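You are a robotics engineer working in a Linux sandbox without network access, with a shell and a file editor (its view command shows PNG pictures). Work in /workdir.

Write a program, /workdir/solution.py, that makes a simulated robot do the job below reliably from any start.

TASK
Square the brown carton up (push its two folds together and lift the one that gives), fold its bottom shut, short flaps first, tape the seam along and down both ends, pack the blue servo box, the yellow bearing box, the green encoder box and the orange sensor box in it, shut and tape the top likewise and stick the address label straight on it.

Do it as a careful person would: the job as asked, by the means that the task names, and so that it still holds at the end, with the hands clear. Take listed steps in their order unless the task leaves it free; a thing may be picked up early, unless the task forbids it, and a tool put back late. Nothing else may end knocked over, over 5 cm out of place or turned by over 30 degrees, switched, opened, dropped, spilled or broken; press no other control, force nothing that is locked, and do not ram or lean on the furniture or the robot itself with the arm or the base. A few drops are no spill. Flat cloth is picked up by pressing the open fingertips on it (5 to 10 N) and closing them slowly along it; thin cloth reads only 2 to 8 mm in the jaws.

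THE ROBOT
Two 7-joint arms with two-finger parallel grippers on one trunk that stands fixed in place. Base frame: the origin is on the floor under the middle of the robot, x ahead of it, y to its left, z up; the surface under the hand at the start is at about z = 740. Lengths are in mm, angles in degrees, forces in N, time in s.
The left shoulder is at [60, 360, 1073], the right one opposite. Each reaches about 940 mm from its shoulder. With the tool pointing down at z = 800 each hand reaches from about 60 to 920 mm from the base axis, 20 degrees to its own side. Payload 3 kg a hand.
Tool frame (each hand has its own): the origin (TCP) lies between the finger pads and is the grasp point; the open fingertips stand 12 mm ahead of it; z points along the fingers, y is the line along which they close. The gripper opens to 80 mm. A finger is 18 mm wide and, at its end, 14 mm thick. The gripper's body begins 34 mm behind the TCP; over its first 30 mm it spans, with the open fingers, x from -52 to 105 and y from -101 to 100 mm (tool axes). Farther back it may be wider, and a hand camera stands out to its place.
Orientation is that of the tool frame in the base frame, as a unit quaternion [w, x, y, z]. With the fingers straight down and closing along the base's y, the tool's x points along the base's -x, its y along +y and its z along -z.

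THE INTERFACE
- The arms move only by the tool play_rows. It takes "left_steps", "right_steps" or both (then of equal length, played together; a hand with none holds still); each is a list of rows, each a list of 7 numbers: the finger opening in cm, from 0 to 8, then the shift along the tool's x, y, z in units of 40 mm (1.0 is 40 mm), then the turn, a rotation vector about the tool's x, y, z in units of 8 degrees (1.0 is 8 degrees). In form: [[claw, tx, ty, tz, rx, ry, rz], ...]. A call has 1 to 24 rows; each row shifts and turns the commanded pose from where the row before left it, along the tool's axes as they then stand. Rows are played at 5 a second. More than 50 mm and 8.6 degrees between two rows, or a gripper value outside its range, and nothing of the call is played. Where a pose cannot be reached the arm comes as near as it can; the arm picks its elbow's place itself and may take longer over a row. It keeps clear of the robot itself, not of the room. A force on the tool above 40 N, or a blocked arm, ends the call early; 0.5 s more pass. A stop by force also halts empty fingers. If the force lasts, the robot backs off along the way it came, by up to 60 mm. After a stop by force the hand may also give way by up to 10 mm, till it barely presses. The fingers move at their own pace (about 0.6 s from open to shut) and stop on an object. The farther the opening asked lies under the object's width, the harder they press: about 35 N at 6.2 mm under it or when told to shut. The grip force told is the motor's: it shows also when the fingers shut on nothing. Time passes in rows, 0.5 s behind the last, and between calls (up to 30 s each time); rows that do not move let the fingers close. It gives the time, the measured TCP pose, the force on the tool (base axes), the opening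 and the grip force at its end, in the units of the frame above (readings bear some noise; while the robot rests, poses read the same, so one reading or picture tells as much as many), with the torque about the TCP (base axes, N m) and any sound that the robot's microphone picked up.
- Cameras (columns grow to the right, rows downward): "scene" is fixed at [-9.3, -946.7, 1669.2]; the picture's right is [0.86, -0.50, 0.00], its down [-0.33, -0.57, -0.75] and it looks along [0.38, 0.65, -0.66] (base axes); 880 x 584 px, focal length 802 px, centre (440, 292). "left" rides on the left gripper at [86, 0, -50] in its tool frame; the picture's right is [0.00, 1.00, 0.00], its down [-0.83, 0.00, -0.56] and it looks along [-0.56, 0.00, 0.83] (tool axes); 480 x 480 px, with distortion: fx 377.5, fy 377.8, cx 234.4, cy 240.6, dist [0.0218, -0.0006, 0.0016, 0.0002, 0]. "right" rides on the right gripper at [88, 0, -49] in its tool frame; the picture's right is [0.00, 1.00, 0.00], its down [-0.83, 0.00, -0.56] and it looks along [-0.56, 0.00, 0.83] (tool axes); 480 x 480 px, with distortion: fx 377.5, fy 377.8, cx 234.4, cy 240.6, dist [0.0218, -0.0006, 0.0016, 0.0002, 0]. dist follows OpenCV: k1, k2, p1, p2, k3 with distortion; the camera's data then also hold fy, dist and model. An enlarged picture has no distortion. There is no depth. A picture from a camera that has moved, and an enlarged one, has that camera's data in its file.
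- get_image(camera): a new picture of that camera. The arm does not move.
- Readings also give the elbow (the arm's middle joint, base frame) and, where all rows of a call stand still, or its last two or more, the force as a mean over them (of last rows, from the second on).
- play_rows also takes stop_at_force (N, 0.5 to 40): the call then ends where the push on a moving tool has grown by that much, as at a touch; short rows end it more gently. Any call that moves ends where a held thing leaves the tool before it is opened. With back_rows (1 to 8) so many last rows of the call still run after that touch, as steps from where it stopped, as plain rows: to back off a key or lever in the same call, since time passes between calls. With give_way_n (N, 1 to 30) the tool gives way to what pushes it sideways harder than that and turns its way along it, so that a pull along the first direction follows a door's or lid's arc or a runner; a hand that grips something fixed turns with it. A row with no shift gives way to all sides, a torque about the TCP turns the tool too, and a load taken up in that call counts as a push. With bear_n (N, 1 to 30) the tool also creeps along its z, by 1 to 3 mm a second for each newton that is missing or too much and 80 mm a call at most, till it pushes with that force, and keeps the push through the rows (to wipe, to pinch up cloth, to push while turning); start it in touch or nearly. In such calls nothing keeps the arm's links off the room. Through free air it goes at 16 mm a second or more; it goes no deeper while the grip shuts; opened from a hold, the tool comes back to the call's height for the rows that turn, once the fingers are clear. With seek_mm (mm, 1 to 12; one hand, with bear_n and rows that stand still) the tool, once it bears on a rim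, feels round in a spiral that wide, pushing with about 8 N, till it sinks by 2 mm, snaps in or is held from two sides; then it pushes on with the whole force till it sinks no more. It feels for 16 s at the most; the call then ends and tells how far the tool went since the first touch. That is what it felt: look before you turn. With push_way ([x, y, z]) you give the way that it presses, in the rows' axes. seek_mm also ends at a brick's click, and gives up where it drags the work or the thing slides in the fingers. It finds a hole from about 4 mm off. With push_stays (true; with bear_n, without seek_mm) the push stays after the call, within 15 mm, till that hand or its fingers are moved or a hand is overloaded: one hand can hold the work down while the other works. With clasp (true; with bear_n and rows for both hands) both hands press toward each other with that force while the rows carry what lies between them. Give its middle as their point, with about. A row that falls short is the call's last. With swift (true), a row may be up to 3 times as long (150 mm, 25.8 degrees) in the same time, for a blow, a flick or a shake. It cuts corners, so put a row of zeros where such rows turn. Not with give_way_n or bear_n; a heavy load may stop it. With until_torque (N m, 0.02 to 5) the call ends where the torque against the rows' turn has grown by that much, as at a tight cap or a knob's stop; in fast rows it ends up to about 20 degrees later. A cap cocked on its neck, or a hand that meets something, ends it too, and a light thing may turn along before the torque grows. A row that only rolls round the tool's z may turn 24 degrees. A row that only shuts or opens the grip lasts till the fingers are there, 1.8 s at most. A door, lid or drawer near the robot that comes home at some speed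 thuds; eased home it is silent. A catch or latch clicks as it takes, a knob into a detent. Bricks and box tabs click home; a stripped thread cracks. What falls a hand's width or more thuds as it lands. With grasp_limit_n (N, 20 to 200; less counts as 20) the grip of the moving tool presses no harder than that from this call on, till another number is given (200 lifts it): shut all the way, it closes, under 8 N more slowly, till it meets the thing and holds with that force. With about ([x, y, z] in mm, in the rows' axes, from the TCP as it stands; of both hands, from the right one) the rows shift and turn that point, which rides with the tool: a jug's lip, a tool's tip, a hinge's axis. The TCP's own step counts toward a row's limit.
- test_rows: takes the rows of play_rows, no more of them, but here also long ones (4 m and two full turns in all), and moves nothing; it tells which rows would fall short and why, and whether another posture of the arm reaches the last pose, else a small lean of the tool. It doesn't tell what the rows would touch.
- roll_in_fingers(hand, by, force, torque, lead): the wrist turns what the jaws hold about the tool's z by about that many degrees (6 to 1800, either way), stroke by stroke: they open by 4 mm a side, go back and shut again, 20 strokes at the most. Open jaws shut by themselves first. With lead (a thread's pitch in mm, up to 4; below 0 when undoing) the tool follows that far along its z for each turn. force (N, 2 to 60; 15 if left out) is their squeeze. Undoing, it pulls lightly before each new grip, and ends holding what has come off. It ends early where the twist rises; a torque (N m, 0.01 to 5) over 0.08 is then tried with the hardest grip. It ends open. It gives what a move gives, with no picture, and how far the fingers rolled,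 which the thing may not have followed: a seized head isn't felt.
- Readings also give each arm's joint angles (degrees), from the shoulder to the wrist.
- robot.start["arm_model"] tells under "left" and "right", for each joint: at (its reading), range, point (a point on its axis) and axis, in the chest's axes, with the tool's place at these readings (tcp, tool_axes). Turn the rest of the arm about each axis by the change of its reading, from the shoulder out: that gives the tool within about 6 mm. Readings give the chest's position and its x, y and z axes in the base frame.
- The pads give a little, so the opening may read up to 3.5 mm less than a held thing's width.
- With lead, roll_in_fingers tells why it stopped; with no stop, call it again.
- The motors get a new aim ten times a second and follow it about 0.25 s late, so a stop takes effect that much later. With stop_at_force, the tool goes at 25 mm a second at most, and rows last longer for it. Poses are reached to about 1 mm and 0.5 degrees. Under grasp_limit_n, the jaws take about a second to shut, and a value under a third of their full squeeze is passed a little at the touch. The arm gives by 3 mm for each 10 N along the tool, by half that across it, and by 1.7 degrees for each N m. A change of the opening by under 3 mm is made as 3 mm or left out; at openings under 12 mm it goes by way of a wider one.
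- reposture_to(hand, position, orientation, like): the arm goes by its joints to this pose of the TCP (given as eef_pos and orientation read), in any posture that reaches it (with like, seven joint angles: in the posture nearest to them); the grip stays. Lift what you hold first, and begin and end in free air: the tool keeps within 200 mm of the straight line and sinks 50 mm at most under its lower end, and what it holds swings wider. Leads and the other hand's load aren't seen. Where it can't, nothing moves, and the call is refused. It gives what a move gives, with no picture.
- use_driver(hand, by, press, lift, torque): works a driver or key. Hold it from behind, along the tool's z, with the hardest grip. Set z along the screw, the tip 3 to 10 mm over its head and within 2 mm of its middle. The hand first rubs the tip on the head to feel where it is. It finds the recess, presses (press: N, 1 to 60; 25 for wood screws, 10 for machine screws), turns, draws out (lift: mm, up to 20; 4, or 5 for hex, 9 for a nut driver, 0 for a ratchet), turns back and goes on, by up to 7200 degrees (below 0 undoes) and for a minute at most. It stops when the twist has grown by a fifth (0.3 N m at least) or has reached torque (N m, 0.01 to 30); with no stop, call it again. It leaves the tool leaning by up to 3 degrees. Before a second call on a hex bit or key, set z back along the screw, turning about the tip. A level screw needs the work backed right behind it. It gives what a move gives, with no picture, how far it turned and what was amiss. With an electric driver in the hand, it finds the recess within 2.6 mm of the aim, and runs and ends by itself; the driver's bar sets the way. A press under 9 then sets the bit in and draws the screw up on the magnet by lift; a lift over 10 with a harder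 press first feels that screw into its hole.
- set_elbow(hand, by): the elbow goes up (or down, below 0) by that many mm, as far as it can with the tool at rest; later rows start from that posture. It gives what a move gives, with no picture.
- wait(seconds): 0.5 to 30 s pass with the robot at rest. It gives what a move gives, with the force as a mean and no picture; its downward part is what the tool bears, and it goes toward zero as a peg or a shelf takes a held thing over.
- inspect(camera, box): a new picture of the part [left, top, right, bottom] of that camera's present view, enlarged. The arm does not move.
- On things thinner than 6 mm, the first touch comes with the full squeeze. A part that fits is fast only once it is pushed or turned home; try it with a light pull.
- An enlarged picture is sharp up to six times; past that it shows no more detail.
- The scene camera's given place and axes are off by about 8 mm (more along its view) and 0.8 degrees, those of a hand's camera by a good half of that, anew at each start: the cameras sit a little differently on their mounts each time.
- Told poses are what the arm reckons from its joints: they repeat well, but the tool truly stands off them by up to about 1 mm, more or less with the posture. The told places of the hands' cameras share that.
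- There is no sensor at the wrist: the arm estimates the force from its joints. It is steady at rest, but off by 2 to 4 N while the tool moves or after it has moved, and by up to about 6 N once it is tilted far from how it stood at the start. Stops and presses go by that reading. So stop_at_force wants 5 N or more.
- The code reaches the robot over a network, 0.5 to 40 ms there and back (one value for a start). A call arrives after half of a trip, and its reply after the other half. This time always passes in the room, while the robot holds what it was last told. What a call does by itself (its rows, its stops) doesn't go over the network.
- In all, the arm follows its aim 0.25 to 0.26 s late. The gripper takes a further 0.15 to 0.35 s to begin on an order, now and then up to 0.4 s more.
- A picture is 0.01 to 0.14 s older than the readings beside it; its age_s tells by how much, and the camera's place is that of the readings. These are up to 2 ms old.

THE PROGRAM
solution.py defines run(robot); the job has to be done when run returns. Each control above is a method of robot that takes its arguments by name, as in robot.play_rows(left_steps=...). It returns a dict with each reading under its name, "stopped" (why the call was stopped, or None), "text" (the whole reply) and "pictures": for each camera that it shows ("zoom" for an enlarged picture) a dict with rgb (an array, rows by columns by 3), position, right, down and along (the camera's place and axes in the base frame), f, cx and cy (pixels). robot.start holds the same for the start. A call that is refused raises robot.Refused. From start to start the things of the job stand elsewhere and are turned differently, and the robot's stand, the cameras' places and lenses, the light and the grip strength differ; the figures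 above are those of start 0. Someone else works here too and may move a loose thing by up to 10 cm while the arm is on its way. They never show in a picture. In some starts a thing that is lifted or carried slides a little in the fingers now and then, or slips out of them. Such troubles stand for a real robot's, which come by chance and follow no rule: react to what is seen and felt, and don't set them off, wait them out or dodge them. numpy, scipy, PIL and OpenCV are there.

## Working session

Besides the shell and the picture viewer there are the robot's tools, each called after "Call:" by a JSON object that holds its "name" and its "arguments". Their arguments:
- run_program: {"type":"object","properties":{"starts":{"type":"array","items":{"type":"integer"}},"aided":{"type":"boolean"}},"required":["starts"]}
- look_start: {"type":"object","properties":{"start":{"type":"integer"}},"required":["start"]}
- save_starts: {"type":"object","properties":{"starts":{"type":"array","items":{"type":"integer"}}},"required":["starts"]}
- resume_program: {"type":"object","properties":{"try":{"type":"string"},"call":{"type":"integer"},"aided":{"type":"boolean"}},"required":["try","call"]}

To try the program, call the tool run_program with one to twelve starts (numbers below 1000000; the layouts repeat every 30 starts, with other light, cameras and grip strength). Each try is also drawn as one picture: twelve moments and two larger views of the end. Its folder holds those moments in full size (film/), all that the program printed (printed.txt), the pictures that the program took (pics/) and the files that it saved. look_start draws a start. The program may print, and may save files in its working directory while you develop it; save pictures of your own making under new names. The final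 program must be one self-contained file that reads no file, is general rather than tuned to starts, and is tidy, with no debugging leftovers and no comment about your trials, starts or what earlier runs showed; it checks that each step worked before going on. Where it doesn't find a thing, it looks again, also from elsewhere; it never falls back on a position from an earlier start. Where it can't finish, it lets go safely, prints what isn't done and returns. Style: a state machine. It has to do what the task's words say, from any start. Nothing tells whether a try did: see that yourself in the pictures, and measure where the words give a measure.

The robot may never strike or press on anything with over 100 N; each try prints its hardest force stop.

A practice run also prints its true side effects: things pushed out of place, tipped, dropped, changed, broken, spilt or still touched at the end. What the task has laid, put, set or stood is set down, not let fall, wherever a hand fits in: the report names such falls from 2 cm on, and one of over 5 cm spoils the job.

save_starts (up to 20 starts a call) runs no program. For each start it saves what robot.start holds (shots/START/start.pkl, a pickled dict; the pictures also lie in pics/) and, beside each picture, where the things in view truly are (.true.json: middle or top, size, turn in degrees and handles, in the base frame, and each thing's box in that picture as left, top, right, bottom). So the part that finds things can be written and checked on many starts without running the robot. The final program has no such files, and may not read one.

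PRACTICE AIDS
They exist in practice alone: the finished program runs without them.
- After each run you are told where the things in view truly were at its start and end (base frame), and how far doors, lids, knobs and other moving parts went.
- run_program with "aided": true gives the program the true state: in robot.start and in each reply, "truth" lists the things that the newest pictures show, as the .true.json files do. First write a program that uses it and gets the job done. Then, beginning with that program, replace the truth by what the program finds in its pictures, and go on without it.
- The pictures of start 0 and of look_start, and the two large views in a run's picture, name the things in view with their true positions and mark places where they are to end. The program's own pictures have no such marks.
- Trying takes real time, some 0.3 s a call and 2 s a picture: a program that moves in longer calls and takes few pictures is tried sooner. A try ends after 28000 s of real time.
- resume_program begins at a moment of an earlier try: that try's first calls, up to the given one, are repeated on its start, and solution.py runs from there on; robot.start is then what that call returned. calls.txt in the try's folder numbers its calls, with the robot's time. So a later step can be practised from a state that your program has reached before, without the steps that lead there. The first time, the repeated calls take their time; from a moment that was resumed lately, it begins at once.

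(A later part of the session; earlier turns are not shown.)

```bash
cd /workdir && cat src/core.py && cat exp_gun.py
```

```text
"""Squares up a carton, tapes its bottom, packs four boxes, tapes its top and labels it.

Lengths are in mm and angles in degrees, in the robot's base frame. A pose is a pair of a
position and a rotation matrix; a waypoint is a pose, with an opening of the jaws or without.
"""
import itertools
import math
from collections import Counter
from dataclasses import dataclass, replace

import cv2
import numpy as np
from scipy.ndimage import maximum_filter
from scipy.optimize import least_squares
from scipy.spatial.transform import Rotation

HANDS = ("left", "right")
SIGN = {"left": 1, "right": -1}
X, Y, Z = np.eye(3)
TABLE = 740.0


class Trouble(Exception):
    """A step did not go as it should."""


# ---------------------------------------------------------------- geometry

def vec(*parts):
    return np.array(parts, float)


def unit(v):
    return np.asarray(v, float) / np.linalg.norm(v)


def sind(angle):
    return math.sin(math.radians(angle))


def cosd(angle):
    return math.cos(math.radians(angle))


def way(heading):
    """The level unit vector of a heading."""
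    return vec(cosd(heading), sind(heading), 0)


def heading_of(v):
    return math.degrees(math.atan2(v[1], v[0]))


def wrap(angle, period=360):
    return (angle + period / 2) % period - period / 2


def at_height(p, z):
    return vec(p[0], p[1], z)


def rot(axis, angle):
    return Rotation.from_rotvec(unit(axis) * math.radians(angle)).as_matrix()


def turn_between(a, b):
    """The rotation vector from orientation a to b, in the axes of a."""
    return np.degrees(Rotation.from_matrix(a.T @ b).as_rotvec())


def frame(z, x):
    """The orientation with this z axis whose x axis lies nearest to x."""
    z = unit(z)
    x = unit(x - z * (x @ z))
    return np.column_stack([x, np.cross(z, x), z])


def down(yaw):
    """Fingers straight down, the camera looking out toward this heading."""
    return frame(-Z, -way(yaw))


def tilted(side, tilt):
    """Fingers down, the camera on this side, the fingers swung toward that side by tilt."""
    return frame(side * sind(tilt) - Z * cosd(tilt), side)


def placed(point, orientation, tool_point):
    """The pose that brings a point of the tool onto a point of the room."""
    return point - orientation @ tool_point, orientation


TIP = vec(0, 0, 12)
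TIP_CAMERA_EDGE = vec(9, 0, 12)
TIP_FAR_EDGE = vec(-9, 0, 12)
CAMERA_SEAT = vec(87, 0, -50)
CAMERA_AXES = np.column_stack([[0, 1, 0], unit([-0.83, 0, -0.56]), unit([-0.56, 0, 0.83])])


def hand_outline(opening):
    """Points on the fingers and on the underside of the hand, in the tool's axes."""
    half = min(opening, 80) / 2
    fingers = [(x, s * (half + out), z) for x in (-9, 9) for s in (-1, 1) for out, z in ((0, 12), (14, 12), (20, -15))]
    body = [(x, y, -34) for x in (-20, 20) for y in range(-100, 101, 20)]
    block = [(-52, y, z) for y in (-25, 0, 25) for z in (-46, -70, -95)]
    camera = [(x, y, z) for x, z in ((75, -34), (105, -34), (115, -60)) for y in (-25, 0, 25)]
    return np.array(fingers + body + block + camera, float)


def looking(eye, target, yaw=None):
    """The pose whose camera is at eye and sees the target clear of the fingers."""
    along = unit(target - eye)
    ahead = along * vec(1, 1, 0) if yaw is None else way(yaw)
    lower = unit(ahead - along * (ahead @ along))
    camera = np.column_stack([np.cross(lower, along), lower, along]) @ rot(X, -9)
    return placed(eye, camera @ CAMERA_AXES.T, CAMERA_SEAT)


# ---------------------------------------------------------------- arms

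class Arms:
    """Moves the hands by poses, and raises Trouble where a move doesn't come off."""

    def __init__(self, robot):
        self.robot = robot
        self.reply = robot.start
        self.model, self.chest = robot.start["arm_model"], vec(*robot.start["chest position"])
        self.aim = {hand: self.pose(hand) for hand in HANDS}
        self.jaws = {hand: min(80, self.opening(hand)) for hand in HANDS}

    def pose(self, hand):
        w, x, y, z = self.reply[hand + "_orientation"]
        return vec(*self.reply[hand + "_eef_pos"]), Rotation.from_quat([x, y, z, w]).as_matrix()

    def force(self, hand):
        return vec(*self.reply[hand + "_wrist_force"])

    def opening(self, hand):
        return float(self.reply[hand + "_opening"])

    def rows(self, paths, step, turn):
        """Cuts the hands' waypoints into rows that keep pace with each other."""
        rows = {hand: [] for hand in paths}
        for waypoints in zip(*paths.values()):
            legs = {}
            for hand, (p, r, *jaws) in zip(paths, waypoints):
                p0, r0 = self.aim[hand]
                legs[hand] = (p - p0, turn_between(r0, r), r0)
                self.aim[hand] = (p, r)
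                self.jaws[hand] = min(80, jaws[0]) if jaws else self.jaws[hand]
            count = math.ceil(max(max(np.linalg.norm(shift) / step, np.linalg.norm(swing) / turn, 0.1)
                                  for shift, swing, _ in legs.values()) - 1e-6)
            for hand, (shift, swing, r) in legs.items():
                each = Rotation.from_rotvec(np.radians(swing) / count).as_matrix()
                for _ in range(count):
                    rows[hand].append([self.jaws[hand] / 10, *(r.T @ shift / count / 40), *(swing / count / 8)])
                    r = r @ each
        return rows

    def play(self, paths, step=45, turn=8, rest=0, **options):
        """Moves the hands through their waypoints. Tells whether stop_at_force met something."""
        rows = self.rows(paths, step, turn)
        for hand in paths:
            rows[hand] += [[self.jaws[hand] / 10, 0, 0, 0, 0, 0, 0]] * rest
        for first in range(0, len(rows[hand]), 24):
            steps = {h + "_steps": np.array(rows[h][first:first + 24], float).tolist() for h in paths}
            self.reply = self.robot.play_rows(**steps, **options)
            short = [f"{key}: {text}" for key, text in self.reply.items() if "out of reach" in key]
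            stopped = self.reply["stopped"]
            if stopped or short:
                for h in paths:
                    self.aim[h] = self.pose(h)
                if short:
                    raise Trouble(short[0])
                if "stop_at_force" in options and "force" in stopped:
                    return True
                raise Trouble(stopped)
        return False

    def go(self, hand, *waypoints, **options):
        return self.play({hand: waypoints}, **options)

    def both(self, waypoint_of, stations, **options):
        """Moves both hands through waypoint_of(hand, *station) for each station."""
        return self.play({h: [waypoint_of(h, *s) for s in stations] for h in HANDS}, **options)

    def shift(self, hand, by, **options):
        p, r = self.aim[hand]
        return self.go(hand, (p + by, r), **options)

    def rise(self, hand, height, back=0):
        """Draws a hand back and up out of the work. Where the arm can't do that, it tries other ways up."""
        for way_out in (-back * self.aim[hand][1][:, 2], 0 * Z, Y * SIGN[hand] * 20 + Z * 20, X * 20 + Z * 20):
            p, r = self.aim[hand]
            try:
                if p[2] < height:
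                    self.go(hand, (p + way_out, r), (at_height(p + way_out, height), r), step=15)
                return
            except Trouble as trouble:
                print(f"rise: {trouble}")

    def trim(self):
        """Counts on from where the hands really stand. For free air, before a move that has to be exact."""
        for hand in HANDS:
            self.aim[hand] = (self.pose(hand)[0], self.aim[hand][1])

    def grip(self, hand, opening, limit=200):
        self.jaws[hand] = min(80, opening)
        row = [self.jaws[hand] / 10, 0, 0, 0, 0, 0, 0]
        self.reply = self.robot.play_rows(**{hand + "_steps": [row]}, grasp_limit_n=limit)
        if self.reply["stopped"]:
            self.aim[hand] = self.pose(hand)
        return self.opening(hand)

    def wait(self, seconds):
        self.reply = self.robot.wait(seconds=seconds)

    def posture(self, hand, pose, like=None):
        """The joint angles for a pose that lie nearest to like; without it, those with the elbow up."""
        arm = self.model[hand]
        low, high = np.array(arm["range"], float).T
        if like is None:
            bearing = heading_of(pose[0] - 200 * pose[1][:, 2] - self.chest - arm["point"][1])
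            twist = SIGN[hand] * (heading_of(-pose[1][:, 0]) - bearing)
            like = [-SIGN[hand] * bearing, 0, 0, 135, 0, 60, wrap(twist + 45) - 45]

        def misses(angles):
            p, r = vec(*arm["tcp"]), np.array(arm["tool_axes"]).T
            for point, axis, turn in list(zip(arm["point"], arm["axis"], angles - arm["at"]))[::-1]:
                p, r = point + rot(axis, turn) @ (p - point), rot(axis, turn) @ r
            return np.r_[self.chest + p - pose[0], 5 * turn_between(r, pose[1]), 0.1 * (angles - like)]

        return least_squares(misses, np.clip(like, low + 6, high - 6), bounds=(low + 5, high - 5), x_scale=20).x

    def settle(self, hand, pose, like=None):
        """Goes by the joints to a pose in free air."""
        x, y, z, w = Rotation.from_matrix(pose[1]).as_quat().tolist()
        try:
            self.reply = self.robot.reposture_to(hand=hand, position=pose[0].tolist(), orientation=[w, x, y, z],
                                                 like=self.posture(hand, pose, like).tolist())
        except self.robot.Refused as refusal:
            raise Trouble(str(refusal)) from None
        self.aim[hand] = self.pose(hand) if self.reply["stopped"] else pose[:2]
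        if self.reply["stopped"]:
            raise Trouble(self.reply["stopped"])

    def picture(self, hand):
        return self.robot.get_image(camera=hand)["pictures"][hand]


def run(robot):
    import pickle
    job=Job(robot); arms=job.arms; p,r=arms.aim['right']; axes=r@GUN_GRIP[1].T; axes=rot(Z,heading_of(axes[:,0]))
    gun=job.gun=job.gun_home=replace(gun_model(),centre=at_height(p-axes@GUN_GRIP[0],769),axes=axes); print(gun.centre,gun.heading)
    job.carton=Carton('bottom up',439,-199.5,39,90,(88,88,50,50))
    ims=[]; out=[]
    def snap(tag):
        pic=robot.get_image(camera='right')['pictures']['right']; out.append(dict(pic=pic,pose=arms.pose('right'),tag=tag,gun=(gun.centre,gun.axes)))
        print(tag,'op',arms.opening('right'))
        im=cv2.resize(np.ascontiguousarray(pic['rgb'][...,::-1]),(300,300),interpolation=cv2.INTER_AREA); cv2.putText(im,str(tag),(4,20),0,.6,(0,255,255),2); ims.append(im)
    for dx,dz,a in ((0,12,0),(-12,0,0),(0,6,8),(-8,8,-8),(-20,14,15),(0,0,0)):
        p,r=job.at_gun(gun); pose=(p+axes[:,0]*dx+Z*dz,rot(axes[:,1],a)@r)
        arms.go('right',(pose[0]+Z*30,pose[1],42)); arms.go('right',pose,step=8,rest=1); arms.grip('right',0); snap((dx,dz,a))
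        if (dx,dz,a)!=(0,0,0): arms.grip('right',42)
    _play=arms.play
    def play(paths,*a,**k):
        try: return _play(paths,*a,**k)
        finally:
            if 'right' in paths: snap(len(out))
    arms.play=play
    try:
        arms.go("right", *[job.at_gun(gun, pitch) for pitch in range(5, 61, 5)], step=20)
        arms.go("right", job.at_gun(gun, 60, 200), step=20)
        job.holding='gun'; job.tape()
    except Trouble as t: print(t)
    pickle.dump(out,open('held.pkl','wb'))
    ims=ims[:8]+ims[9::2]
    while len(ims)%5: ims.append(ims[0]*0)
    cv2.imwrite('side.png',np.vstack([np.hstack(ims[i:i+5]) for i in range(0,len(ims),5)]))
```

```bash
cd /workdir && cat src/sight.py
```

```text
# ---------------------------------------------------------------- cameras

COLOURS = {"red": (1, 10, 0.5), "orange": (20, 5, 0.68), "yellow": (42, 7, 0.68),    # hue, its spread, least saturation
           "green": (125, 25, 0.35), "blue": (219, 14, 0.5)}


class View:
    """A hand camera's picture, with the camera's place and colours put right."""

    def __init__(self, picture, mount=np.zeros(6), gains=np.ones(3)):
        self.picture, self.gains = picture, gains
        self.rgb = np.asarray(picture["rgb"], np.uint8)
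        self.focal = vec(picture["f"], picture.get("fy", picture["f"]))
        self.middle = vec(picture["cx"], picture["cy"])
        self.dist = vec(*picture.get("dist", [0] * 5))
        self.place(mount)

    def place(self, mount):
        told = np.column_stack([self.picture[axis] for axis in ("right", "down", "along")])
        self.axes = told @ Rotation.from_rotvec(np.radians(mount[3:])).as_matrix()
        self.eye = vec(*self.picture["position"]) + told @ mount[:3]

    def project(self, points):
        q = (points - self.eye) @ self.axes
        xy = np.clip(q[..., :2] / np.maximum(q[..., 2:], 1), -2, 2)
        k1, k2, p1, p2, _ = self.dist
        r2 = (xy * xy).sum(-1, keepdims=True)
        skew = 2 * (xy @ vec(p2, p1))[..., None]
        return (xy * (1 + r2 * (k1 + r2 * k2) + skew) + r2 * vec(p2, p1)) * self.focal + self.middle

    def bearings(self, pixels):
        """Unit rays through pixels, in the camera's axes."""
        matrix = np.array([[self.focal[0], 0, self.middle[0]], [0, self.focal[1], self.middle[1]], [0, 0, 1]])
        xy = cv2.undistortPoints(np.array(pixels, float).reshape(-1, 1, 2), matrix, self.dist).reshape(-1, 2)
        rays = np.column_stack([xy, np.ones(len(xy))])
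        return rays / np.linalg.norm(rays, axis=1, keepdims=True)

    def on_level(self, pixels, z):
        rays = self.bearings(pixels) @ self.axes.T
        return self.eye + rays * (z - self.eye[2]) / np.minimum(rays[:, 2:], -1e-3)

    def clear(self, pixels):
        """Which pixels lie in the picture and off the open fingers."""
        u, v = pixels[..., 0], pixels[..., 1]
        return (u > 4) & (u < 475) & (v > 4) & (v < 475) & ((v < 335) | (abs(u - 237) < 105))

    def mask(self, colour):
        smooth = cv2.GaussianBlur((self.rgb * self.gains).astype(np.float32), (0, 0), 1)
        hue, saturation, value = cv2.split(cv2.cvtColor(smooth, cv2.COLOR_RGB2HSV))
        if colour == "white":
            return (saturation < 0.22) & (value > 1.1 * np.median(value))
        middle, spread, least = COLOURS[colour]
        return (abs(wrap(hue - middle)) < spread) & (saturation > least) & (value > 40)

    def patches(self, colour):
        """The middle pixels of the largest patches of a colour."""
        mask = cv2.morphologyEx(self.mask(colour).astype(np.uint8), cv2.MORPH_CLOSE, np.ones((7, 7)))
        contours = sorted(cv2.findContours(mask, cv2.RETR_EXTERNAL, cv2.CHAIN_APPROX_SIMPLE)[0], key=cv2.contourArea)
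        return [cv2.minAreaRect(c)[0] for c in contours[::-1][:6] if cv2.contourArea(c) > 120]


def colour_gains(views):
    """The gains that give the wood of the table its own colour in these views."""
    pixels = np.concatenate([view.rgb[::4, ::4].reshape(-1, 3) for view in views]) + 1.0
    tints = pixels / pixels[:, 1:2]
    wood = (tints[:, 0] > 1.02) & (abs(tints[:, 2] - 0.66) < 0.26) & (pixels[:, 1] > 50)
    return vec(1.24, 1, 0.66) / np.median(tints[wood], axis=0)


def mount_errors(views, level):
    """How each camera sits off its told place, from features that several views share.

    views: pairs of a hand and a View. level: the height of a printed face that they show.
    Gives a shift and a turn in the camera's axes for each hand, and how many features agree on that face.
    """
    sift = cv2.SIFT_create(contrastThreshold=0.02, enable_precise_upscale=True)
    features = []
    for _, view in views:
        keys, marks = sift.detectAndCompute(cv2.cvtColor(view.rgb, cv2.COLOR_RGB2GRAY), None)
        pixels = np.array([key.pt for key in keys])
        keep = view.clear(pixels)
        features.append((view, view.bearings(pixels[keep]), marks[keep]))
    pairs = []
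    for (a, rays_a, marks_a), (b, rays_b, marks_b) in itertools.combinations(features, 2):
        good = [m for m, second in cv2.BFMatcher().knnMatch(marks_a, marks_b, k=2) if m.distance < 0.75 * second.distance]
        pairs.append((a, b, rays_a[[m.queryIdx for m in good]], rays_b[[m.trainIdx for m in good]]))

    def crossings(mounts):
        """For each pair of rays: by how many pixels they miss each other, how far over the level, and at what angle."""
        for hand, view in views:
            view.place(mounts.reshape(2, 6)[HANDS.index(hand)])
        out = []
        for a, b, rays_a, rays_b in pairs:
            u, v, base = rays_a @ a.axes.T, rays_b @ b.axes.T, b.eye - a.eye
            across, normal_u, normal_v = np.cross(u, v), np.cross(base, u), np.cross(base, v)
            miss = across @ base / np.sqrt((normal_u ** 2 + normal_v ** 2).sum(1)) * a.focal[0]
            sine = np.linalg.norm(across, axis=1) + 1e-9
            out.append([miss, a.eye[2] + u[:, 2] * (normal_v * across).sum(1) / sine ** 2 - level, sine])
        return np.concatenate(out, axis=1)

    def misfit(mounts):
        miss, over, sine = crossings(mounts)
        return np.r_[miss * weight / max(scale, 2), (over * sine * weight)[on_level] / 2, mounts / spread]

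    spread = np.tile([3.5, 3.5, 6, 0.35, 0.35, 0.35], 2)
    mounts = np.zeros(12)
    for scale in (8, 3, 1, 0.6, 0.6, 0.6):
        miss, over, sine = crossings(mounts)
        weight = 1 / (1 + (miss / scale) ** 2)
        on_level = (abs(over) < 10) & (sine > 0.25) & (weight > 0.2) & (scale < 3)
        if on_level.any():
            on_level &= abs(over - np.median(over[on_level])) < 4
        mounts = least_squares(misfit, mounts).x
    return dict(zip(HANDS, mounts.reshape(2, 6))), int(on_level.sum())


# ---------------------------------------------------------------- the things

SHORT_HINGE, LONG_HINGE, LID = 47.5, 51.0, 53.0    # heights over the middle of the walls
END, SIDE = 112.0, 82.0                            # from the middle to the short and the long walls
SURE, LIKELY = 0.5, 0.36                           # shares of a shape's edges that show in the pictures
BOX_SIZES = {"green": (62, 42, 34), "blue": (70, 45, 40), "orange": (48, 48, 36), "yellow": (52, 52, 28)}
GUN_HUB, ROLLER, GUN_NOSE = vec(124.5, 25.5, 24.5), vec(229.5, -34, 0), vec(240.5, -34, -26)
FEEDER_TOP = TABLE + 75.5
TAPED_DOWN = (90.0,) * 4


class Thing:
    """Has a centre and a heading, and can be moved over the table. A station is an x, a y and a heading."""

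    @property
    def station(self):
        return (*self.centre[:2], self.heading)

    def near(self, station, distance, angle):
        return math.dist(self.centre[:2], station[:2]) < distance and abs(wrap(self.heading - station[2])) < angle

    def toward(self, station, done=1):
        return self.moved(*done * vec(*(station[:2] - self.centre[:2]), wrap(station[2] - self.heading)))


@dataclass
class Carton(Thing):
    """The carton as seen. stance is "lying" (flat too), "bottom up", "on end" or "upright".

    Lying, heading runs from its left fold to its right one and shear is its walls' angle.
    Standing, heading runs along the seam and flaps are the angles of the upper flaps, 0 when
    straight and 90 when shut: the short ones ahead and behind, the long ones left and right.
    """
    stance: str
    x: float
    y: float
    heading: float
    shear: float = 90.0
    flaps: tuple = (0.0, 0.0, 0.0, 0.0)

    @property
    def centre(self):
        height = {"lying": 3 + 80 * sind(self.shear), "bottom up": 131, "on end": 114, "upright": 52.5}
        return vec(self.x, self.y, TABLE + height[self.stance])

    def point(self, ahead, left, up):
        return self.centre + way(self.heading) * ahead + way(self.heading + 90) * left + Z * up

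    def holds(self, thing):
        """Whether a thing lies between the walls."""
        return all(abs((thing.centre - self.centre) @ rot(Z, self.heading)) < (END - 10, SIDE - 10, SHORT_HINGE))

    def moved(self, x, y, turn):
        return replace(self, x=self.x + x, y=self.y + y, heading=self.heading + turn)

    def with_flap(self, which, angle):
        return replace(self, flaps=(*self.flaps[:which], angle, *self.flaps[which + 1:]))

    def shape(self):
        """The outer faces of the walls and flaps, and their edges."""
        ahead, left = way(self.heading), way(self.heading + 90)
        length, width, tube, lower = {
            "lying": (ahead, ahead * cosd(self.shear) + Z * sind(self.shear), left, 0),
            "on end": (Z, left, ahead, 90),
            "bottom up": (ahead, left, Z, 0),
            "upright": (ahead, left, Z, 90)}[self.stance]
        panels, edges = [], []
        for i, upper in enumerate(self.flaps):
            along, half, toward, hinge = (width, 80, length, SHORT_HINGE) if i < 2 else (length, 110, width, LONG_HINGE)
            toward = toward * (1, -1)[i % 2]
            out = unit(toward - along * (toward @ along))
            middle = self.centre + toward * (190 - half) + out * 2
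            span = along * (half + 3.5 * sind(self.shear))
            corner = middle + out * 1.5 - span - tube * hinge
            panels.append((corner, 2 * span, 2 * hinge * tube))
            if i >= 2:
                edges += [(p, p + 2 * hinge * tube) for p in (corner, corner + 2 * span)]
            for end, angle in ((tube, upper), (-tube, lower)):
                flap = (end * cosd(angle) - out * sind(angle)) * 80.5
                root = middle + end * hinge + (out * cosd(angle) + end * sind(angle)) * 1.5
                a, b = root - along * (half - 1), root + along * (half - 1)
                panels.append((a, b - a, flap))
                edges += [(a, a + flap), (b, b + flap)]
                edges += [(a, b)] * int(abs(angle) > 25) + [(a + flap, b + flap)] * int(i < 2 or angle < 90)
        return panels, edges


@dataclass
class Solid(Thing):
    """A rigid thing: a block of this size, with further edges (marks) given in its own axes."""
    centre: np.ndarray
    axes: np.ndarray
    size: np.ndarray
    marks: list

    @property
    def heading(self):
        return heading_of(self.axes[:, 0])

    @property
    def top(self):
        return self.centre[2] + abs(self.axes[2]) @ self.size / 2

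    def moved(self, x, y, turn):
        return replace(self, centre=self.centre + vec(x, y, 0), axes=rot(Z, turn) @ self.axes)

    def shape(self):
        sides = (self.axes * self.size).T
        corner = self.centre - sides.sum(0) / 2
        panels, edges = [], [self.centre + mark @ self.axes.T for mark in self.marks]
        for a, b, c in (np.roll(sides, i, axis=0) for i in range(3)):
            panels += [(corner, a, b), (corner + c, a, b)]
            edges += [(p, p + c) for p in (corner, corner + a, corner + b, corner + a + b)]
        return panels, edges

    def distance(self, points):
        """How far points are from the block; below 0 inside it."""
        beyond = abs((points - self.centre) @ self.axes) - self.size / 2
        return np.linalg.norm(np.maximum(beyond, 0), axis=-1) + np.minimum(beyond.max(-1), 0)


def loop(points):
    points = np.array(points, float)
    return list(np.stack([points, np.roll(points, 1, axis=0)], axis=1))


def circle(x, y, z, radius):
    return loop([vec(x, y, z) + way(angle) * radius for angle in range(0, 360, 20)])


def rectangle(x, y, z):
    return loop([(x, y, z), (x, -y, z), (-x, -y, z), (-x, y, z)])


def box_model(name):
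    size = vec(*BOX_SIZES[name])
    return Solid(np.zeros(3), np.eye(3), size, rectangle(*size * vec(0.405, 0.325, 0.5)))


def gun_model():
    """The handle, with the rings of the roll and the roller. x runs toward the roller, z is up as it lies."""
    rings = circle(*GUN_HUB, 37) + circle(*GUN_HUB, 54.5) + circle(*ROLLER[:2], 25, 12.5)
    return Solid(np.zeros(3), np.eye(3), vec(128, 21, 26), rings + rectangle(60, 6.5, 14))


# ---------------------------------------------------------------- fitting outlines

class Outlines:
    """For each pixel of a view and each of 12 directions, how far off the nearest edge of that direction is."""

    def __init__(self, view):
        self.view = view
        light = cv2.GaussianBlur(np.log(view.rgb.astype(np.float32) + 30), (0, 0), 0.9)
        tint = light - light.mean(2, keepdims=True)
        layers = np.dstack([light.mean(2), 1.5 * cv2.GaussianBlur(tint, (0, 0), 0.8)])
        dx, dy = (cv2.Sobel(layers, cv2.CV_32F, *order) / 8 for order in ((1, 0), (0, 1)))
        across = np.arctan2(2 * (dx * dy).sum(2), (dx * dx - dy * dy).sum(2)) / 2
        strength = np.sqrt((dx * dx + dy * dy).sum(2))
        slopes = [np.clip(strength * f(across) * 20000, -2e4, 2e4).astype(np.int16) for f in (np.cos, np.sin)]
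        edges = cv2.Canny(*slopes, 300, 560, L2gradient=True) > 0
        self.distance = np.array([cv2.distanceTransform(
            (~edges | (abs(wrap(np.degrees(across) + 90 - 15 * k, 180)) > 17)).astype(np.uint8), cv2.DIST_L2, 5)
            for k in range(12)])

    def gaps(self, points, tangents):
        """How many pixels off the picture shows edges like those at these points, and which points are in sight."""
        pixels = self.view.project(points)
        run = self.view.project(points + tangents) - pixels
        k = np.rint(np.degrees(np.arctan2(run[..., 1], run[..., 0])) / 15).astype(int) % 12
        u, v = np.moveaxis(np.clip(pixels, 0, 478), -1, 0)
        i, j = v.astype(int), u.astype(int)
        upper, lower = (self.distance[k, row, j] * (j + 1 - u) + self.distance[k, row, j + 1] * (u - j) for row in (i, i + 1))
        return upper * (i + 1 - v) + lower * (v - i), self.view.clear(pixels)

    def support(self, points, tangents, blur):
        """From 0 to 1, how well the picture shows edges at these points. Points out of sight get 0.3."""
        gaps, in_sight = self.gaps(points, tangents)
        return np.where(in_sight, 1 / (1 + (gaps / blur) ** 2), 0.3)


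def seen_edges(shape, eye, spacing):
    """Points on those edges of a shape that none of its panels hides from the eye, and their directions.

    shape: the panels, each as a corner and two sides, and the edges, each as its two ends.
    """
    panels, edges = (np.array(part) for part in shape)
    points, tangents = [], []
    for a, b in edges:
        count = max(1, round(np.linalg.norm(b - a) / spacing))
        points.append(a + (b - a) * (np.arange(count)[:, None] + 0.5) / count)
        tangents.append(np.tile(unit(b - a), (count, 1)))
    points, tangents = np.concatenate(points), np.concatenate(tangents)
    into = np.linalg.inv(np.stack([panels[:, 1], panels[:, 2], np.cross(panels[:, 1], panels[:, 2])], axis=2))
    start = np.einsum("pij,npj->npi", into, points[:, None] - panels[:, 0])
    rays = (eye - points) / np.linalg.norm(eye - points, axis=1, keepdims=True)
    rays = np.einsum("pij,nj->npi", into, rays)
    reach = -start[..., 2] / (rays[..., 2] + 1e-15)
    hit = start[..., :2] + rays[..., :2] * reach[..., None]
    hidden = ((reach > 1) & (abs(hit - 0.5) < 0.5).all(2)).any(1)
    return points[~hidden], tangents[~hidden]


def evidence(outlines, shape):
    """How much speaks for a shape, in mm of edge, and the share of its edges in sight that show."""
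    gaps = [each.gaps(*seen_edges(shape, each.view.eye, 4)) for each in outlines]
    support = np.concatenate([1 / (1 + (gap[in_sight] / 1.5) ** 2) for gap, in_sight in gaps])
    return 4 * (support - 0.3).sum(), support.sum() / max(len(support), 30)


def best_moves(outlines, shape, middle, step, reach, swing, count=1):
    """Tries a shape at a grid of level shifts and of turns about its middle. Gives the best, as (x, y, turn)."""
    size = np.linalg.norm(np.array(shape[1]) - middle, axis=2).max()
    shifts = np.arange(-(reach // step), reach // step + 1) * step
    turns = np.linspace(-swing, swing, 2 * math.ceil(math.radians(swing) * size * 0.6 / step) + 1)
    grid = np.stack(np.meshgrid(shifts, shifts, [0], indexing="ij"), axis=-1)
    score = np.zeros((len(turns), len(shifts), len(shifts)))
    for each in outlines:
        points, tangents = seen_edges(shape, each.view.eye, min(4 + 2.5 * step, size / 5))
        blur = max(1.5, 0.7 * step * each.view.focal[0] / np.linalg.norm(middle - each.view.eye))
        for i, turn in enumerate(turns):
            r = rot(Z, turn)
            score[i] += each.support(middle + (points - middle) @ r.T + grid, tangents @ r.T, blur).sum(-1)
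    peaks = np.argwhere(score == maximum_filter(score, 3))
    peaks = sorted(peaks, key=lambda at: -score[tuple(at)])[:count]
    return [(shifts[j], shifts[k], turns[i]) for i, j, k in peaks]


def fitted(outlines, thing, steps):
    """The thing, moved by ever finer steps till its edges lie best on those of the pictures."""
    for step in steps:
        swing = math.degrees(4 * step / np.linalg.norm(np.array(thing.shape()[1]) - thing.centre, axis=2).max())
        thing = thing.moved(*best_moves(outlines, thing.shape(), thing.centre, step, 3 * step, swing)[0])
    return thing


def find_carton(views, guesses):
    """The carton that explains the pictures best. The first guess is tried near where it stands; failing that,
    all are searched for. Flaps that are guessed to be taped down are taken to be so."""
    outlines = [Outlines(view) for view in views]

    def worth(carton):
        return evidence(outlines, carton.shape())[0]

    def searched(guess, *grid):
        moves = best_moves(outlines, guess.shape(), guess.centre, *grid, count=3)
        return [fitted(outlines, guess.moved(*move), (3, 1.5)) for move in moves]

    def refined(carton):
        expected = carton.flaps
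        for steps in ((3, 1.5), (1, 0.4)):
            carton = fitted(outlines, carton, steps)
            if carton.stance == "lying" and carton.shear > 3:
                carton = max((replace(carton, shear=max(2, carton.shear + d)) for d in range(-8, 9)), key=worth)
            elif carton.stance in ("bottom up", "upright") and expected != TAPED_DOWN:
                for i in (2, 3, 0, 1):
                    angles = range(-14, 97) if i < 2 else [*range(-70, 63), 90]
                    angles = [a for a in angles if (a % 2 == 0 if steps[0] > 1 else abs(a - carton.flaps[i]) <= 3)]
                    carton = max((carton.with_flap(i, angle) for angle in angles),
                                 key=lambda c: worth(c) - min(abs(c.flaps[i] - expected[i]), 50))
        return carton

    found = [refined(guesses[0]), refined(max(searched(guesses[0], 3, 24, 6), key=worth))]
    if evidence(outlines, max(found, key=worth).shape())[1] < SURE:
        rough = [carton for guess in guesses for carton in searched(guess, 8, 128, 36)]
        found += map(refined, sorted(rough, key=worth)[-3:])
    best = max(found, key=worth)
    return best if evidence(outlines, best.shape())[1] > (SURE + LIKELY) / 2 else None


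def snugged(outlines, solid):
    """The solid, shifted and turned in all directions till its edges lie best on those of the pictures."""
    def changed(by):
        return replace(solid, centre=solid.centre + by[:3], axes=Rotation.from_rotvec(by[3:] / 40).as_matrix() @ solid.axes)

    def misses(by):
        now = changed(by - 50)
        gaps = [each.gaps(now.centre + points @ now.axes.T, tangents @ now.axes.T)[0]
                for each, (points, tangents) in zip(outlines, edges)]
        return np.concatenate(gaps + [0.1 * (by - 50)])

    for scale in (3, 1.5, 0.8):
        edges = []
        for each in outlines:
            points, tangents = seen_edges(solid.shape(), each.view.eye, 4)
            keep = each.view.clear(each.view.project(points))
            edges.append(((points[keep] - solid.centre) @ solid.axes, tangents[keep] @ solid.axes))
        fit = least_squares(misses, np.full(6, 50.0), loss="cauchy", f_scale=scale, diff_step=0.006, max_nfev=25)
        solid = changed(fit.x - 50)
    return solid


def best_solid(outlines, seeds, swing, reach=15, least=SURE, free=False):
    """Searches round each seed. Gives the best fit if enough of it shows; free lets it rise and tip too."""
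    found = [fitted(outlines, seed.moved(*move), (1.2, 0.4)) for seed in seeds
             for move in best_moves(outlines, seed.shape(), seed.centre, 3, reach, swing, count=2)]
    found = [snugged(outlines, solid) for solid in found] if free else found
    best = max(found, key=lambda solid: evidence(outlines, solid.shape())[0], default=None)
    return best if best and evidence(outlines, best.shape())[1] > least else None


def find_gun(views):
    """The gun as it lies on the table, from its red handle and hub."""
    seeds, level = [], TABLE + 29
    for view in views:
        for hub, handle in itertools.permutations(view.patches("red")[:3], 2):
            hub, handle = view.on_level([hub], level + GUN_HUB[2])[0], view.on_level([handle], level + 14)[0]
            if abs(np.linalg.norm(hub - handle) - np.linalg.norm(GUN_HUB)) < 35:
                axes = rot(Z, heading_of(hub - handle) - heading_of(GUN_HUB))
                seeds.append(replace(gun_model(), centre=hub - axes @ GUN_HUB, axes=axes))
    outlines = [Outlines(view) for view in views]
    gun = best_solid(outlines, seeds, 8)
    return gun and replace(gun, centre=np.mean([fitted([each], gun, (1.2, 0.4)).centre for each in outlines], axis=0))


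def find_fallen_gun(views):
    """The gun upside down or on one of its edges, from its handle, its side plate and the rims of its roll."""
    plate = loop([(x, y, -29) for x, y in ((50, 39), (155, 38), (233, -34), (226, -44), (186, -31), (50, -15))])
    rims = circle(*GUN_HUB[:2], -25, 54.5) + circle(*GUN_HUB[:2], 25, 54.5)
    outlines, seeds = [Outlines(view) for view in views], []
    for roll, pitch, height in ((180, -4, 21), (-90, -21, 32), (90, 7, 18)):
        axes = rot(Y, pitch) @ rot(X, roll)
        marks = plate + [edge for edge in rims if (axes @ (edge[0] - GUN_HUB * (1, 1, 0)))[2] > 0]
        for view in views:
            for pixel in view.patches("red")[:2]:
                seed = replace(gun_model(), centre=view.on_level([pixel], TABLE + height + 12)[0] - Z * 12, axes=axes, marks=marks)
                seeds.append(seed.moved(*best_moves(outlines, seed.shape(), seed.centre, 6, 24, 180)[0]))
    seeds.sort(key=lambda seed: evidence(outlines, seed.shape())[0])
    return best_solid(outlines, seeds[-4:], 5, 9, least=LIKELY, free=True)


def find_label(views, spot, reach):
    """The address label, lying flat at the height of a spot and within reach of it."""
    middles = []
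    for view in views:
        for pixel in view.patches("white"):
            middle = view.on_level([pixel], spot[2])[0]
            if np.linalg.norm(middle - spot) < reach and all(np.linalg.norm(middle - m) > 8 for m in middles):
                middles.append(middle)
    seeds = [Solid(middle, np.eye(3), vec(75, 50, 0.1), []) for middle in middles]
    label = best_solid([Outlines(view) for view in views], seeds, 90)
    return label and replace(label, axes=rot(Z, wrap(label.heading, 180)))


def find_box(outlines, name):
    """A box that two of the views show, on whichever face it lies."""
    rays = [(each.view.eye, each.view.axes @ bearing) for each in outlines
            for middle in each.view.patches(name)[:2] for bearing in each.view.bearings([middle])]
    tops = []
    for (a, u), (b, v) in itertools.combinations(rays, 2):
        (s, t), *_ = np.linalg.lstsq(np.column_stack([u, -v]), b - a, rcond=None)
        top = (a + u * s + b + v * t) / 2
        if np.linalg.norm(a + u * s - top) < 8 and abs(top[2] - TABLE - 60) < 55:
            tops.append(top)
    if not tops:
        return None
    top = min(tops, key=lambda p: sum(min(np.linalg.norm(p - q), 30) for q in tops))
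    seeds = []
    for axes in (np.eye(3), rot(X, 90), rot(Y, 90)):
        box = replace(box_model(name), axes=axes)
        seeds += [replace(box, centre=at_height(top, max(top[2] + more - box.top, TABLE + box.top))) for more in (0, 8)]
    return best_solid(outlines, seeds, 90, free=True)


def taped_places(view, carton, places):
    """Which places of the seam, each given as (ahead, up), are redder in the view than the card beside them."""
    points = np.array([[carton.point(ahead, left, up) for left in (-44, -38, -12, -4, 4, 12, 38, 44)] for ahead, up in places])
    light = np.log(cv2.GaussianBlur(view.rgb.astype(np.float32), (0, 0), 1.2) + 8)
    redness = cv2.remap(light[..., 0] - light[..., 1], view.project(points).astype(np.float32), None, cv2.INTER_LINEAR)
    return redness[:, 2:6].mean(1) - redness[:, [0, 1, 6, 7]].mean(1) > 0.07
```

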